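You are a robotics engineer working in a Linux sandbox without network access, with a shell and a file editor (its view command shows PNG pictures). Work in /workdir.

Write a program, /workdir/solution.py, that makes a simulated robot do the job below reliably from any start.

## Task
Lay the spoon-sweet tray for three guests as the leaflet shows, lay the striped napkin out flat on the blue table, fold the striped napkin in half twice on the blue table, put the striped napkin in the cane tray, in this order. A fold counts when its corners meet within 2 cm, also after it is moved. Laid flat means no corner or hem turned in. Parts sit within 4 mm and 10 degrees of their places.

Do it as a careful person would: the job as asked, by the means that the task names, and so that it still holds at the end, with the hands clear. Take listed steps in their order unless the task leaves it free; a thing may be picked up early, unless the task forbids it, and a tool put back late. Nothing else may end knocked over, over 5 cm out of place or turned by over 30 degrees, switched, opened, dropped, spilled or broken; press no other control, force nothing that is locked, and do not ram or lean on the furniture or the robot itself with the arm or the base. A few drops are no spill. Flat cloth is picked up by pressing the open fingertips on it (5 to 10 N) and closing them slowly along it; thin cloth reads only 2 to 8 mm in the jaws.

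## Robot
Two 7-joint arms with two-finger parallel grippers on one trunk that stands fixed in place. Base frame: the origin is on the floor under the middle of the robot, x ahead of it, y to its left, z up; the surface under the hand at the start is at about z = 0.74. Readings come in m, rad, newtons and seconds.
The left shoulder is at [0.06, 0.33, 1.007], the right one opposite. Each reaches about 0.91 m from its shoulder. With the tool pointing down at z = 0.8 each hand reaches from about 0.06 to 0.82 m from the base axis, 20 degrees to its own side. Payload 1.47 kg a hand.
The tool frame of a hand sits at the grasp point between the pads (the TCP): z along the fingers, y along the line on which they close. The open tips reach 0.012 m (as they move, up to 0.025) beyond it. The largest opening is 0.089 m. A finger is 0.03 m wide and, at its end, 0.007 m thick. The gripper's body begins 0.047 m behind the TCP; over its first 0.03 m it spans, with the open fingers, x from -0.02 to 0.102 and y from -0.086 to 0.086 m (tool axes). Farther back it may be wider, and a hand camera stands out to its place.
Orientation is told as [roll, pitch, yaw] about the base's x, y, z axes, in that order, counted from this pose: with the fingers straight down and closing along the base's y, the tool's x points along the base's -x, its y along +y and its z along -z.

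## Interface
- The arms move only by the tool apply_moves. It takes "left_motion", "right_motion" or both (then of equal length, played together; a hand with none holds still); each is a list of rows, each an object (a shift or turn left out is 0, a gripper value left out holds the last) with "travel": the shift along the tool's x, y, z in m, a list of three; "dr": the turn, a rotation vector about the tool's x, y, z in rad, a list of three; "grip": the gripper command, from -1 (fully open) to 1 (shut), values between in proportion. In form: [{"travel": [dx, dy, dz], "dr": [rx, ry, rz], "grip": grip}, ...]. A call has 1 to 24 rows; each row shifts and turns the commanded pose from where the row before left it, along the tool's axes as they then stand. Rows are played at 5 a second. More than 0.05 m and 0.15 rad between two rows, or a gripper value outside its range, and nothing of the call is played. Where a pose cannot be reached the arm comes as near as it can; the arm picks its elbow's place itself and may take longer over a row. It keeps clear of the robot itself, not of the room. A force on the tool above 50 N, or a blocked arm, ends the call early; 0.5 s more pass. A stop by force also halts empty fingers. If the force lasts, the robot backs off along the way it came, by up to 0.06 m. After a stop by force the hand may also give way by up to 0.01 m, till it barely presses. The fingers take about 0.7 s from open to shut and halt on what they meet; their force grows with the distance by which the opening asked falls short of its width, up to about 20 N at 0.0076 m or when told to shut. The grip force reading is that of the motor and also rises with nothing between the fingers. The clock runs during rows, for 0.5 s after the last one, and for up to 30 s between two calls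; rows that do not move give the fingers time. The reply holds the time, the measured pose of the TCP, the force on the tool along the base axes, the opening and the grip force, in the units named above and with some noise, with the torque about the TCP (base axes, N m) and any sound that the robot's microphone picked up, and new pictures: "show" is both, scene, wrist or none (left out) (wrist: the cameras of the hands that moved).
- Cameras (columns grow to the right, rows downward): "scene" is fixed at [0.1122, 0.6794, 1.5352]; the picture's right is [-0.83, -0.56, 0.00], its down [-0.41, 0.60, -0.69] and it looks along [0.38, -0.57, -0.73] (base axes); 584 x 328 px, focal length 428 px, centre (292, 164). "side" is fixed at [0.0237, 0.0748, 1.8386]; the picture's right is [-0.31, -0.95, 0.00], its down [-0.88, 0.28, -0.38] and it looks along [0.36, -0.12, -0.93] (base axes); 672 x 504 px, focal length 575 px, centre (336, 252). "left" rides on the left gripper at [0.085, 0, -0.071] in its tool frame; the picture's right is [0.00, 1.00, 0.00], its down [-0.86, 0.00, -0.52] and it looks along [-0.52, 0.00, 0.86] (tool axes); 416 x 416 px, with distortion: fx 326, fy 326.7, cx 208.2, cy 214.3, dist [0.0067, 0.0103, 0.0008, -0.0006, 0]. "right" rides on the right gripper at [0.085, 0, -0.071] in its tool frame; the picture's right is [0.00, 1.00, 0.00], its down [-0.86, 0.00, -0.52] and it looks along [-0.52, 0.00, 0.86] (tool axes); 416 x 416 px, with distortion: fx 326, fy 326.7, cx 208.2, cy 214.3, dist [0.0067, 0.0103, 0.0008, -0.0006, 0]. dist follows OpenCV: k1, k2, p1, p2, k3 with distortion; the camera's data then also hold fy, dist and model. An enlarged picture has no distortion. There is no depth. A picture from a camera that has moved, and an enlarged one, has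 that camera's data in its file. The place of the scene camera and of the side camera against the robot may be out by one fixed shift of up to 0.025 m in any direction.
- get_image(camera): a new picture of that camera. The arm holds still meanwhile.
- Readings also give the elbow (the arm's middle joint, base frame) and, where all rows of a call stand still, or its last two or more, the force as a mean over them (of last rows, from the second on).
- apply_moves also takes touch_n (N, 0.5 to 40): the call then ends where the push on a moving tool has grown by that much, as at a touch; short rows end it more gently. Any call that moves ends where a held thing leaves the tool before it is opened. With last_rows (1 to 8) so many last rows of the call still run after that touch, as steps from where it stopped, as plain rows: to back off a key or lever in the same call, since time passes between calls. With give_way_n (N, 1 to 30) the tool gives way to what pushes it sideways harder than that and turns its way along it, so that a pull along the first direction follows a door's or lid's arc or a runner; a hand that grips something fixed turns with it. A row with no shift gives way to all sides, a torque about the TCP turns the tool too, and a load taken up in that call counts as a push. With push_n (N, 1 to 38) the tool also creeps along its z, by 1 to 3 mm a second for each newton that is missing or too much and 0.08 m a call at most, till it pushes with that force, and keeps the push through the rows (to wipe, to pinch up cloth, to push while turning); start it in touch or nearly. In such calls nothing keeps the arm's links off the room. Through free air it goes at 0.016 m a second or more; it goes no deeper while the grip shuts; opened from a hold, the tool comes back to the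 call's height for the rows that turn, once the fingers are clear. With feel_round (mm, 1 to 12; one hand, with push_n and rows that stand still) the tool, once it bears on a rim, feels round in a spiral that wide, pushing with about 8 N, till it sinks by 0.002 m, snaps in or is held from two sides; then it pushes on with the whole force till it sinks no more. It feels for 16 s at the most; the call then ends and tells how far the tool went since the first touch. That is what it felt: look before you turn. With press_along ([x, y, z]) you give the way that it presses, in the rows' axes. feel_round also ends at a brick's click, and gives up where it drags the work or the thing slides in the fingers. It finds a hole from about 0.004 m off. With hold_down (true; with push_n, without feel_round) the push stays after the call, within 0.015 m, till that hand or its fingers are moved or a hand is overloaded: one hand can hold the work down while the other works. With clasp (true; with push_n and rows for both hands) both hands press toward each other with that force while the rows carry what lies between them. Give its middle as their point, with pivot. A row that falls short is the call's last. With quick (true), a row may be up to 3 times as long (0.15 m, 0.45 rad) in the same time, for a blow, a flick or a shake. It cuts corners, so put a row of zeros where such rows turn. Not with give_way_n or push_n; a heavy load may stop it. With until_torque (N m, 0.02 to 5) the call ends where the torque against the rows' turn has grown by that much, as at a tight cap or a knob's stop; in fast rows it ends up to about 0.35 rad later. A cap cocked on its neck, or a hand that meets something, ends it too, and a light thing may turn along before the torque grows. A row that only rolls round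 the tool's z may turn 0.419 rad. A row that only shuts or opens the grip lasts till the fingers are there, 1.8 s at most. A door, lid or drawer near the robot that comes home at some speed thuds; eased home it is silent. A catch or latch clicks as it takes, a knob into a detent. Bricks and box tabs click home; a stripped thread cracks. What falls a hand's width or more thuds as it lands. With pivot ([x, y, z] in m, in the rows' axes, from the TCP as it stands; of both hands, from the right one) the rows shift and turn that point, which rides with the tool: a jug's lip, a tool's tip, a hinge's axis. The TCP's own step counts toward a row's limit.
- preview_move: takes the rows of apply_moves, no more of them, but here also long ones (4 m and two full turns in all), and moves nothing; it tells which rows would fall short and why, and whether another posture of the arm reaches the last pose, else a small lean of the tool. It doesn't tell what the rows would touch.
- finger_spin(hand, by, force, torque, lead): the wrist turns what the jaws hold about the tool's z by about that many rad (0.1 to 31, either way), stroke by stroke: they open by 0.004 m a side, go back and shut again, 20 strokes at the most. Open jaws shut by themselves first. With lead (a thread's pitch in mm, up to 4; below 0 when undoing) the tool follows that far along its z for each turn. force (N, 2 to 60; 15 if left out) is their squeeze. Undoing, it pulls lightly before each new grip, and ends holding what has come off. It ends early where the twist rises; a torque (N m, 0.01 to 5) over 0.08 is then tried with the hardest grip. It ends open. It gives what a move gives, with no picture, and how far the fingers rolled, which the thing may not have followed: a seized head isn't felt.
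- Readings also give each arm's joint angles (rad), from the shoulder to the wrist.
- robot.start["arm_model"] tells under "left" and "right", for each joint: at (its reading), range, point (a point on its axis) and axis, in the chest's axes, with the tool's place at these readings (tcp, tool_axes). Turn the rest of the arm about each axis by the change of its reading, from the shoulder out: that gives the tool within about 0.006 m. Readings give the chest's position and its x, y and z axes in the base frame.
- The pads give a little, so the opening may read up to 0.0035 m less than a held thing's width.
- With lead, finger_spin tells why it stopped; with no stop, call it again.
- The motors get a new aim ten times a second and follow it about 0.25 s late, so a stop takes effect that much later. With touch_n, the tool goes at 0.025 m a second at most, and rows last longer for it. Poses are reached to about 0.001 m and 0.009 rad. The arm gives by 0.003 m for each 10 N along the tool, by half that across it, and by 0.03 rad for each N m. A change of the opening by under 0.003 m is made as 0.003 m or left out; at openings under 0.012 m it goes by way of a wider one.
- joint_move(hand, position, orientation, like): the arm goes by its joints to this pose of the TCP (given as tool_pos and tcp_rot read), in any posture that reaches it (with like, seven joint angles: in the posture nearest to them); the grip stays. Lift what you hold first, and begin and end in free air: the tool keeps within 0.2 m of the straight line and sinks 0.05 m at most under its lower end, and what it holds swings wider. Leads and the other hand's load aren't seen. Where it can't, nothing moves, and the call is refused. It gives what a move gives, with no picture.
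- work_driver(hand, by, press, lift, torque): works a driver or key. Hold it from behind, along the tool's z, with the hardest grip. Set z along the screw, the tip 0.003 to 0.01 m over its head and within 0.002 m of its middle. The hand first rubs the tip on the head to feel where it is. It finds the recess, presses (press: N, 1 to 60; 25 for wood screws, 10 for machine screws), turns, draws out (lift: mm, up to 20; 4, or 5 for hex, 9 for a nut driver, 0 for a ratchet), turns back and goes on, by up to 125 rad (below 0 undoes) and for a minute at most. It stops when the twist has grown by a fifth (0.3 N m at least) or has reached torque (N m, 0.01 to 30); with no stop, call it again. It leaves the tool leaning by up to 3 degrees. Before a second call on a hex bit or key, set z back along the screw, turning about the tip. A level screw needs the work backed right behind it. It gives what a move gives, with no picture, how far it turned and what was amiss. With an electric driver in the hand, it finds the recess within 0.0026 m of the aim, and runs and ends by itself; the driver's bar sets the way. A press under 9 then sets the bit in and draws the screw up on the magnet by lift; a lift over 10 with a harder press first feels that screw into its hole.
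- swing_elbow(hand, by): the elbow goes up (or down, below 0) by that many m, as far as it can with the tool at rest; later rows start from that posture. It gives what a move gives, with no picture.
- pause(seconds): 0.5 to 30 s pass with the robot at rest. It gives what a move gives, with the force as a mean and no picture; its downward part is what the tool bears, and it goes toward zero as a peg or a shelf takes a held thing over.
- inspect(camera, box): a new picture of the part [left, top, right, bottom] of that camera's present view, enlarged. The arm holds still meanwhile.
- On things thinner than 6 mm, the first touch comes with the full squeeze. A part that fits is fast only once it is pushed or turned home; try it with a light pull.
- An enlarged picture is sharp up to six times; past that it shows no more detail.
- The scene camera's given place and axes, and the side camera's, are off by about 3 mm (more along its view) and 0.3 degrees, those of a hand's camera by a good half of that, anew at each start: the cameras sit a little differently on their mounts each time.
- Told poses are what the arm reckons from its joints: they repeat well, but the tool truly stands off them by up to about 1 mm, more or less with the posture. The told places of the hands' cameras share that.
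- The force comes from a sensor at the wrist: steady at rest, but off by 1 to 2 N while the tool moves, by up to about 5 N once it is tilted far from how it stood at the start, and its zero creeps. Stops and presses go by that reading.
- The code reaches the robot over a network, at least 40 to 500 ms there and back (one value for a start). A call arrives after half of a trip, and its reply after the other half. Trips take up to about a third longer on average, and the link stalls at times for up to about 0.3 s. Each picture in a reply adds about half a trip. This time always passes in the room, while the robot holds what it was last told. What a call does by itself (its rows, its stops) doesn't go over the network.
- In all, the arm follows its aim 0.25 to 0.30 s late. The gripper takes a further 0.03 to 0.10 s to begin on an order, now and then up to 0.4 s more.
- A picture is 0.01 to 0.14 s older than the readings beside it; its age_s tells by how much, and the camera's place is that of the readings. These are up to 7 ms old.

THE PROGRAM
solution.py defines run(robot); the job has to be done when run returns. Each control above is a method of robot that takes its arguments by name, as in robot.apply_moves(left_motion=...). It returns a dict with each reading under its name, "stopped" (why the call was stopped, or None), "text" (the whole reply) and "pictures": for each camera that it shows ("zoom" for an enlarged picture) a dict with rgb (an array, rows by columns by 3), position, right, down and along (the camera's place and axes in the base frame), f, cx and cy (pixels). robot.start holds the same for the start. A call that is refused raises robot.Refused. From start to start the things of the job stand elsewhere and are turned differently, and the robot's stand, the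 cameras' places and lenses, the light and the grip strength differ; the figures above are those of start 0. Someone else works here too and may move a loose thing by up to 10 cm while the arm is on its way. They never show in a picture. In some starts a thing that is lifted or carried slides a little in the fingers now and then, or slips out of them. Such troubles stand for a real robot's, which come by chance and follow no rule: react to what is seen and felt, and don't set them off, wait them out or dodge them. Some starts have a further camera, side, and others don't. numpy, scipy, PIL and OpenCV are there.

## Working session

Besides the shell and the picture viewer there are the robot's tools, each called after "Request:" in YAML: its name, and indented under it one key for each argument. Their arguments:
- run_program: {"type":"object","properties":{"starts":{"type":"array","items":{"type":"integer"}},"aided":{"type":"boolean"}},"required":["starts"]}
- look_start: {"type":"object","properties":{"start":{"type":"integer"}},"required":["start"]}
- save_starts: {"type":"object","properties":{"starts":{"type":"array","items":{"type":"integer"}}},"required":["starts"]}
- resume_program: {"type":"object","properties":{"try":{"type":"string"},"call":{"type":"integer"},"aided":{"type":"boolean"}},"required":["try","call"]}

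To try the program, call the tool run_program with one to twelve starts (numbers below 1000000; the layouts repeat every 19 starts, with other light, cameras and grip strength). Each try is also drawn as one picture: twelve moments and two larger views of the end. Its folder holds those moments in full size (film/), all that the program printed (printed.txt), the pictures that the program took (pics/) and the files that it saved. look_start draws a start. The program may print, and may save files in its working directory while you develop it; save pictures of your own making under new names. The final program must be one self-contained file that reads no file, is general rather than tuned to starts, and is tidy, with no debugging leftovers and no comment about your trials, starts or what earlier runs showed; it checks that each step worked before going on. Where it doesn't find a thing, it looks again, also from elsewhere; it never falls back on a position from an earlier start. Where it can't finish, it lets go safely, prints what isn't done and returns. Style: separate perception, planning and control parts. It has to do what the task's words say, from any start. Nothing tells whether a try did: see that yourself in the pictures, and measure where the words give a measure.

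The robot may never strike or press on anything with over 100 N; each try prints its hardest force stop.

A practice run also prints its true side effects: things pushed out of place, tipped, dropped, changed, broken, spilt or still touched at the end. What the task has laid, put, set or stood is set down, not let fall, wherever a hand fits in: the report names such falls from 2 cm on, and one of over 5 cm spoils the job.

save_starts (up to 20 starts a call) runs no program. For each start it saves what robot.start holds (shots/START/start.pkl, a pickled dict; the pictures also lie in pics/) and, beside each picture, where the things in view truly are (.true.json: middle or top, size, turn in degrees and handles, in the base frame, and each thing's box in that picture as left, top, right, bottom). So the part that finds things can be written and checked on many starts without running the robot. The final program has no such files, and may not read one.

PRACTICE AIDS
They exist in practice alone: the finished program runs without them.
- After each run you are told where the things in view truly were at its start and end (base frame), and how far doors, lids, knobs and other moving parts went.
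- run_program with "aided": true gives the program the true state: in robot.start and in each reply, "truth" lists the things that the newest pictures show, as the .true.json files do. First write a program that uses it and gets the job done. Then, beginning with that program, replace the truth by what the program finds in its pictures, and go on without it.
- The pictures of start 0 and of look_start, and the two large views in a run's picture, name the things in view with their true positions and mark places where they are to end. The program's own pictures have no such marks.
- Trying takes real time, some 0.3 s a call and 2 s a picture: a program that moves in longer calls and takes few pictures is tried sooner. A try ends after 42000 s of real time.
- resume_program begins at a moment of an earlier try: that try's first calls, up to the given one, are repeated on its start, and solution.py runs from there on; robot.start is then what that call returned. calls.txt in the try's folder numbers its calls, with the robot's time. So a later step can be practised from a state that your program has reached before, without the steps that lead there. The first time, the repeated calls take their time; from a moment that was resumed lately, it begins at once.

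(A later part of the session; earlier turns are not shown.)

View /workdir/v/a.png

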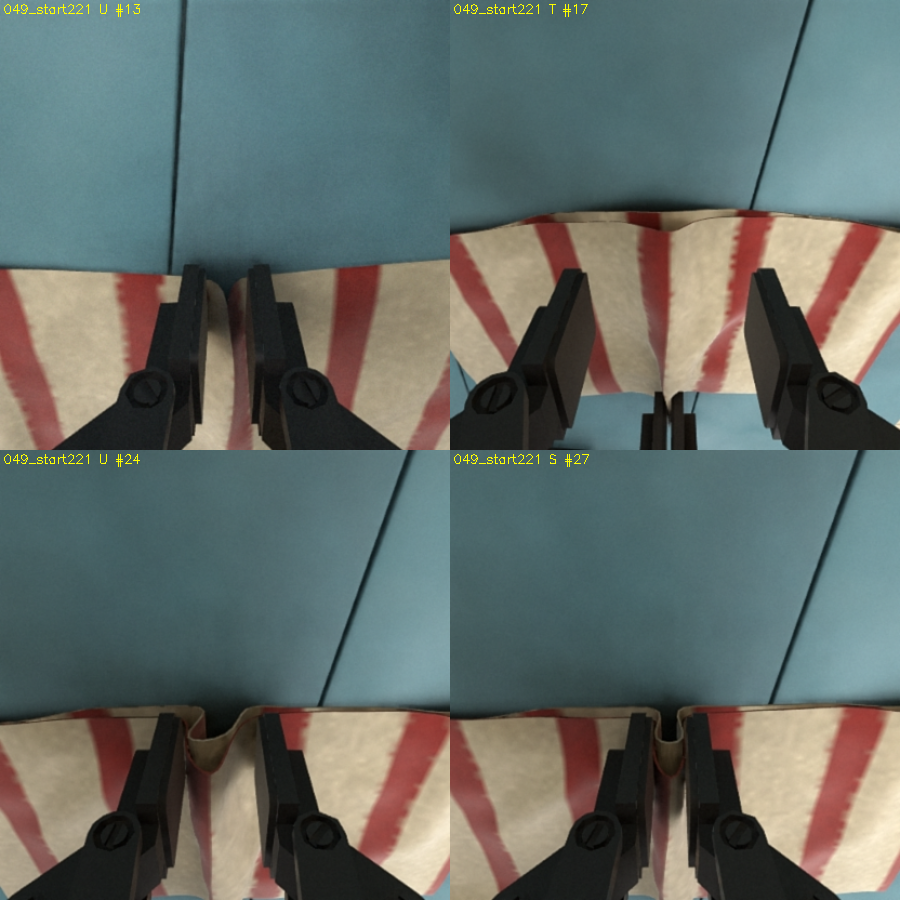

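```bash
cd /workdir; wc -l dev/p*.py dev/x*.py; ls dev
```

```text
   167 dev/p1_geometry.py
   435 dev/p2_perception.py
   148 dev/p2b_napkin.py
   154 dev/p3_planning.py
   391 dev/p3b_napkin.py
   209 dev/p4_control.py
   217 dev/p5_tray.py
   325 dev/p6_napkin.py
    12 dev/p9_run.py
     7 dev/pk.py
    29 dev/x_measure.py
    38 dev/x_survey.py
    52 dev/xa.py
    37 dev/xb.py
    73 dev/xc.py
    22 dev/xd.py
     9 dev/xe.py
    44 dev/xf.py
    18 dev/xg.py
    62 dev/xh.py
    37 dev/xj.py
    65 dev/xlib.py
    43 dev/xlib2.py
    51 dev/xr.py
    23 dev/xs.py
    64 dev/xw.py
  2732 total
_var.py
base.py
build.py
cam.py
cl.py
cs.sh
debug.py
ed.py
flat.pk
layouts.pk
lib.py
m1.py
m2.py
m3.py
m4.py
m5.py
m6.py
m7.py
m8.py
maps.py
mk.sh
mock.py
mont.py
moves.py
n1.py
n2.py
n3.py
old
ortho.py
p1_geometry.py
p2_perception.py
p2b_napkin.py
p3_planning.py
p3b_napkin.py
p4_control.py
p5_tray.py
p6_napkin.py
p9_run.py
pk.py
raw.py
snaps.py
state_157.pk
state_220.pk
state_221.pk
sum.sh
t1.py
t10.py
t11.py
t12.py
t13.py
t14.py
t15.py
t16.py
t17.py
t18.py
t19.py
t2.py
t20.py
t21.py
t22.py
t22b.py
t23.py
t24.py
t25.py
t26.py
t27.py
t28.py
t29.py
t3.py
t30.py
t31.py
t32.py
t33.py
t34.py
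t35.py
t36.py
t37.py
t38.py
t39.py
t4.py
t40.py
t41.py
t42.py
t5.py
t6.py
t7.py
t8.py
t9.py
tickets
x_measure.py
x_survey.py
xa.py
xb.py
xc.py
xd.py
xe.py
xf.py
xg.py
xh.py
xj.py
xlib.py
xlib2.py
xr.py
xs.py
xw.py
```

```bash
cd /workdir; cat dev/p6_napkin.py
```

```text
OPT = dict(rounds=22, run=0.02, dip=0.008, wipe=5, gap=0.0016, again=False, press=6, pace=0.08, clamp=0.005, ridge=0.02)


class NapkinFolder:
    """Spreads the napkin, folds it twice and lays it in the cane tray."""

    def __init__(self, bench):
        self.bench, self.arms, self.scene = bench, bench.arms, bench.scene
        self.site = self.pivot = self.basket_home = self.spine = self.doubted = None
        self.shunned, self.wiped, self.last_share, self.stalls, self.nearly_flat = [], [], None, 0, 0

    def tidy_away(self):
        self.make_room()
        try:
            self.fold_and_stow()
        finally:
            persist("the cane tray is not back in its place", self.slide_basket, self.basket_home)

    def fold_and_stow(self):
        """Goes on from each shape that looks right, and back to spreading from any other."""
        folds = 0
        for _ in range(OPT['rounds']):
            cloth = self.view()
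            try:
                if not cloth.lies_folded(folds, 0.002 * (folds == 0 and self.nearly_flat > 6)):
                    folds = 0
                    self.flatten(cloth)
                elif folds < 2:
                    self.fold(cloth, folds)
                    folds += 1
                elif OPT['again']:
                    folds = self.nearly_flat = 0
                    self.stow(cloth)
                    note('ALL DONE')
                    self.fetch(stripes_in(self.find_basket(), self.scene))
                else:
                    return self.stow(cloth)
            except Setback as setback:
                note('SETBACK', setback)
                continue
        raise Trouble("the napkin is not " + ("laid flat and folded", "folded twice", "in the cane tray")[folds])

    def make_room(self):
        """Chooses where the napkin is to lie, and slides the cane tray away from there for the time being."""
        bench, scene = self.bench, self.scene
        bench.take_turn("right")
        bench.calibrate("right", scene.basket)
        others = [solid for solid in scene.solids() if solid is not scene.basket]
        self.site, self.basket_home = plan_site(scene.table, others), scene.basket.xy.copy()
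        note('SITE', self.site.xy, self.site.yaw)
        self.pivot = plan_pivot(self.site, others)
        aside = scene.basket.xy + plan_shift(scene.basket, self.site, self.pivot, scene.table, others)
        persist("the cane tray is in the napkin's way", self.slide_basket, aside)

    def find_basket(self):
        bench, scene = self.bench, self.scene
        bench.take_turn("right")
        bench.travel("right", overview_pose("right", scene.basket.xy, 0.33), MAX_OPENING)
        view = bench.look("right")
        if not scene.refresh(view, scene.basket):
            bench.survey()
            raise Setback("the cane tray is not where it was")
        return view

    def slide_basket(self, goal):
        arms, bench, basket = self.arms, self.bench, self.scene.basket
        for _ in range(3):
            self.find_basket()
            basket = self.scene.basket
            shift = goal - basket.xy
            if np.linalg.norm(shift) < 0.012:
                return
            grasp = rim_grasp(basket, shift, [solid for solid in self.scene.solids() if solid is not basket])
            bench.travel("right", grasp.at_height(0.08), 0.022)
            arms.go("right", grasp.at_height(0.055))
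            if arms.go("right", grasp, touch_n=5) == "done":
                arms.set_opening(["right"], 0.0, rows=4)
                note('RIM', arms.opening("right"), shift)
                if arms.opening("right") > 0.003:
                    arms.go("right", arms.pose("right").moved(shift), speed=0.1)
                    basket.xy = basket.xy + arms.pose("right").xy - grasp.xy
                arms.set_opening(["right"], 0.016)
            arms.go("right", arms.pose("right").at_height(0.09))
        raise Setback("it does not follow the hand")

    def view(self):
        """Looks down on the napkin, from other places again until all of it is in the picture."""
        bench, scene = self.bench, self.scene
        for turn in (0.0, 0.0, 0.7, -0.7, 0.0):
            bench.take_turn("right")
            bench.travel("right", overview_pose("right", scene.napkin, 0.46, turn), MAX_OPENING)
            self.arms.unwind("right")
            cloth = Cloth([bench.look("right")], Grid.around(scene.napkin, 0.3, 0.001), scene)
            if cloth.found:
                scene.napkin = cloth.centre
            else:
                bench.survey()
            if cloth.whole:
                note('CLOTH', cloth, self.arms.robot.n)
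                return cloth
        raise Trouble("the napkin is not to be seen in full")

    def touch_down(self, hand):
        """Lowers the fingertips until they touch close over the table."""
        for _ in range(3):
            self.arms.go(hand, self.arms.pose(hand).at_height(0.015), speed=0.02, touch_n=2)
            if self.arms.pose(hand).height < TIP_LENGTH + 0.007:
                break

    def work_jaws(self, shifts, opening, push, rows):
        """Opens or shuts jaws that press on the table, while the hands shift over it."""
        arms = self.arms
        for hand in shifts:
            self.touch_down(hand)
        ramps = {hand: np.linspace(grip_command(arms.opening(hand)), grip_command(opening), rows + 1)[1:] for hand in shifts}
        steps = {hand: [*(shift @ arms.pose(hand).R[:2, :2] / rows).tolist(), 0.0] for hand, shift in shifts.items()}
        arms.play({hand: [STILL] * int(push / 5 + 1) + [{"grip": float(grip), "travel": steps[hand]} for grip in ramp]
                   for hand, ramp in ramps.items()}, push_n=push)

    def come_over(self, cloth, poses, opening):
        """Brings the hands close over poses on the cloth, if it still lies as it was seen."""
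        hands = sorted(poses, reverse=True)
        for hand in hands:
            self.bench.travel(hand, poses[hand].at_height(0.13 if reach_margin(hand, poses[hand]) > 0.02 else 0.075), opening)
        if cloth and not cloth.same_as(self.doubted) and not cloth.agrees_with(self.bench.look(hands[0]), self.scene):
            self.doubted = cloth
            raise Setback("it was moved")
        self.doubted = None
        self.arms.follow({hand: [poses[hand].at_height(0.042)] for hand in hands}, speed=0.12)

    def pinch_up(self, cloth, carry, thickness=0.0006):
        """Pinches the cloth where a carry begins."""
        arms, hands, style = self.arms, list(carry.pinches), next(iter(carry.pinches.values())).style
        self.come_over(cloth, {hand: carry.start_pose(hand) for hand in hands}, style.opening)
        self.work_jaws({hand: pinch.shift for hand, pinch in carry.pinches.items()}, 0.0, style.push, round(style.opening / 0.005))
        for _ in range(3):
            unshut = [hand for hand in hands if arms.squeeze(hand) < 10]
            if unshut:
                arms.set_opening(unshut, 0.0, rows=1, push_n=style.push)
        note('PINCH', *['%s%.1f' % (hand[0], 1000 * arms.opening(hand)) for hand in hands], carry.margin, style)
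        if min(arms.opening(hand) for hand in hands) < thickness:
            self.undo_pinches(carry)
            raise Setback("the jaws missed it")

    def undo_pinches(self, carry):
        """Opens the jaws on the table, so that the cloth between the fingers lies flat again."""
        shifts = {hand: -turn2(self.arms.pose(hand).yaw - carry.start_pose(hand).yaw) @ pinch.shift
                  for hand, pinch in carry.pinches.items()}
        self.work_jaws(shifts, next(iter(carry.pinches.values())).style.opening, 3, 6)
        self.rise(shifts)

    def rise(self, hands):
        self.arms.follow({hand: [self.arms.pose(hand).moved(up=0.07)] for hand in hands}, speed=0.15)

    def trace(self, carry, lines, speed=0.15):
        """Takes the hands along lines, also on from where a call ended early."""
        ways = carry.poses(lines)
        lead = next(iter(ways))
        while ways[lead]:
            outcome = self.arms.follow(ways, speed)
            if outcome in ("done", "blocked"):
                break
            note('TRACE', outcome)
            nearest = np.argmin([dist(pose.p, self.arms.pose(lead).p) for pose in ways[lead]])
            ways = {hand: way[max(nearest, 1):] for hand, way in ways.items()}

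    def stretch(self, carry):
        """Draws the hands apart until the hem between them is taut, and gives the span at which it just is not."""
        arms = self.arms
        arms.follow(carry.poses(carry.down[:1]), speed=0.012, touch_n=2)
        tips = [arms.pose(hand).p + TIP_LENGTH * arms.pose(hand).R[:, 2] for hand in HANDS]
        taut = (arms.force("right") - arms.force("left")) @ unit(tips[0] - tips[1]) / 2
        note('SPAN', carry.up[-1].span, dist(*tips), taut)
        return dist(*tips) - 0.003 - 0.001 * np.clip(taut, 0, 10)

    def flatten(self, cloth):
        """Wipes over a flaw in a napkin that is nearly flat, for as long as that helps, and spreads any other."""
        flaw = cloth.flaw()
        if cloth.share > 0.94 and cloth.has_size(0, slack=0.008) and DEEPEST_FLAWS[0] <= flaw.depth < 0.028:
            self.nearly_flat += 1
            wipe = plan_wipe(flaw, self.scene.solids())
            if wipe.margin > 0 and all(dist(flaw.xy, old.xy) > 0.04 or flaw.depth < old.depth - 0.0025 for old in self.wiped):
                return self.wipe(cloth, flaw, wipe)
        self.spread(cloth)

    def wipe(self, cloth, flaw, wipe):
        arms, hand = self.arms, wipe.hand
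        note('WIPE', hand, flaw, wipe.margin)
        self.bench.take_turn(hand)
        self.come_over(cloth, {hand: wipe.poses[0]}, WIPE_OPENINGS[0])
        self.touch_down(hand)
        rows = [dict(row_between(a, b), grip=grip_command(opening))
                for a, b, opening in zip(wipe.poses, wipe.poses[1:], WIPE_OPENINGS[1:])]
        arms.play({hand: [STILL] * 4 + rows}, push_n=OPT['wipe'])
        self.rise([hand])
        self.wiped.append(flaw)

    def turn(self, cloth, angle):
        """Turns the napkin on the table, and gives the way it lies then."""
        arms, stroke = self.arms, plan_turning(cloth.centre, angle, self.site, self.pivot, self.scene.solids())
        note('TURN', stroke.hand, angle, stroke.margin)
        if stroke.margin < 0:
            return cloth
        self.bench.take_turn(stroke.hand)
        self.come_over(cloth, {stroke.hand: stroke.poses[0]}, PRESS_OPENING)
        self.touch_down(stroke.hand)
        arms.play({stroke.hand: [STILL] * 3}, push_n=OPT['press'])
        height = arms.pose(stroke.hand).height
        arms.go(stroke.hand, *(pose.at_height(height) for pose in stroke.poses[1:]), speed=OPT['pace'], push_n=OPT['press'])
        self.rise([stroke.hand])
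        self.shunned = [self.site.xy + turn2(angle) @ (spot - cloth.centre) for spot in self.shunned]
        self.scene.napkin = self.site.xy
        return self.view()

    def spread(self, cloth):
        """Lays the napkin out by two of its tips, or else by one. Where that brings no gain, the pinch is varied."""
        first = self.last_share is None
        self.shunned, self.wiped = self.shunned + [flaw.xy for flaw in self.wiped[-1:]], []
        self.stalls = 0 if first or cloth.share > min(self.last_share + 0.06, 0.85) else self.stalls + 1
        self.last_share = cloth.share
        style, carry = OTHER_STYLES[(self.stalls - 1) % len(OTHER_STYLES)] if self.stalls else PLAIN, None
        if not first and self.stalls % 4 != 3:
            carry, turn = choose_spreading(cloth, self.shunned, style, self.site, self.scene.solids())
            if turn:
                cloth = self.turn(cloth, turn)
                carry, _ = choose_spreading(cloth, self.shunned, style, self.site, self.scene.solids())
        if carry:
            self.pinch_up(cloth, carry)
            self.shunned = [carry.down[-1].end(hand) for hand in HANDS]
            self.trace(carry, carry.up, 0.18)
            span = self.stretch(carry)
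            self.trace(carry, [replace(line, span=span) for line in carry.down])
        else:
            tip = max(cloth.tips(), key=lambda tip: min(tip.turn, 1.0) + 2 * tip.likeness * (not first) - 8 * dist(tip.xy, (0.2, 0.0)))
            carry = plan_tug(cloth, tip, style, 0.3 if self.stalls > 1 or cloth.share < 0.3 else 0.0, self.site, self.scene.solids())
            note('TUG', tip, carry.down[0], carry.margin)
            self.pinch_up(cloth, carry)
            self.shunned = []
            self.trace(carry, carry.up + carry.down, 0.15)
        self.undo_pinches(carry)
        self.scene.napkin = self.site.xy

    def fold(self, cloth, folds):
        carry = plan_fold(cloth, folds, self.site, self.scene.table, self.scene.solids())
        if not carry or carry.margin < -0.008:
            self.spread(cloth)
            raise Setback("it lies out of reach")
        note('FOLD', carry.up[0], carry.down[-1], carry.margin)
        (self.clamp_ridge if folds else self.pinch_up)(cloth, carry)
        self.trace(carry, carry.up + carry.down, 0.12)
        self.release(carry)

    def clamp_ridge(self, cloth, carry):
        """The hand at the first fold's spine pinches up a ridge of both layers, and the other one clamps
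        that ridge at the open side, where a pinch on the table would leave the lower layer behind."""
        arms, style = self.arms, carry.pinches["left"].style
        loose, spined = sorted(HANDS, key=lambda hand: carry.pinches[hand].xy @ heading(self.spine))
        self.come_over(cloth, {hand: carry.start_pose(hand) for hand in HANDS}, style.opening)
        arms.go(loose, arms.pose(loose).at_height(0.075), opening=style.opening + 0.01)
        self.touch_down(spined)
        if self.shut(spined, push_n=style.push):
            arms.go(spined, arms.pose(spined).moved(up=OPT['ridge']), speed=0.04)
            for lower in (OPT['clamp'], OPT['ridge'] - 0.003):
                arms.go(loose, carry.start_pose(loose).at_height(arms.pose(spined).height - lower), speed=0.06)
                held = self.shut(loose)
                note('PINCH', *['%s%.1f' % (hand[0], 1000 * arms.opening(hand)) for hand in (spined, loose)], carry.margin, style)
                if held:
                    return
                arms.set_opening([loose], style.opening + 0.01)
        self.undo_pinches(carry)
        raise Setback("the jaws missed it")

    def shut(self, hand, **press):
        """Shuts the jaws slowly, with less push where cloth jams them. Tells whether they hold some."""
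        arms = self.arms
        openings = np.linspace(arms.opening(hand), 0.014, int((arms.opening(hand) - 0.014) / 0.006) + 1)[1:]
        arms.play({hand: [STILL] * 3 * len(press) + [dict(STILL, grip=grip_command(opening)) for opening in (*openings, 0.0)]}, **press)
        if arms.squeeze(hand) < 15:
            arms.play({hand: [dict(STILL, grip=1.0)] * 2}, **{name: 2 for name in press})
        return arms.opening(hand) > 0.0012

    def release(self, carry):
        """Draws the leaning fingers off the spine of a fold."""
        arms = self.arms
        arms.set_opening(HANDS, 0.012 + max(map(arms.opening, HANDS)), rows=3)
        arms.follow({hand: [pose.at(pose.p - 0.035 * pose.R[:, 2]), pose.at(pose.p - 0.05 * pose.R[:, 2] + 0.06 * UP)]
                     for hand, pose in zip(HANDS, map(arms.pose, HANDS))}, speed=0.1)
        arms.set_opening(HANDS, 0.04)
        self.spine = bearing(carry.down[-1].middle - carry.down[0].middle)
        self.scene.napkin, self.shunned, self.wiped, self.last_share = carry.down[-1].middle - 0.05 * heading(self.spine), [], [], 1.0

    def stow(self, cloth):
        scene = self.scene

        def planned():
            return plan_stowing(cloth, self.spine, scene.basket, [solid for solid in scene.solids() if solid is not scene.basket])

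        self.find_basket()
        carry = planned()
        note('STOW', carry.down[-1], carry.margin)
        self.pinch_up(cloth, carry, 0.003)
        self.trace(carry, carry.up, 0.1)
        before = scene.basket.xy
        hanging = Thing(Kind("napkin", (0.03, 0.07), 0.0, 0.1), carry.up[-1].middle, carry.up[-1].yaw, 0.04)
        scene.refresh(self.bench.look("right"), scene.basket, [hanging], least_shift=0.012)
        if dist(before, scene.basket.xy) > 0:
            carry = planned()
            self.trace(carry, carry.up[-1:], 0.1)
        self.trace(carry, carry.down, 0.1)
        self.undo_pinches(carry)
        stripes = stripes_in(self.find_basket(), scene)
        note('SNAP stowed', self.arms.robot.n, stripes and (stripes.kind.half, scene.basket.inward(stripes.xy)))
        if not lies_stowed(stripes, scene.basket):
            self.fetch(stripes)
            raise Setback("it does not lie folded in the cane tray")

    def fetch(self, stripes):
        """Takes the napkin back to its site, if it lies on the cane tray."""
        if stripes:
            carry = plan_fetching(stripes, self.scene.basket, self.site, self.scene.solids())
            self.pinch_up(None, carry)
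            self.trace(carry, carry.up + carry.down)
            self.undo_pinches(carry)
```

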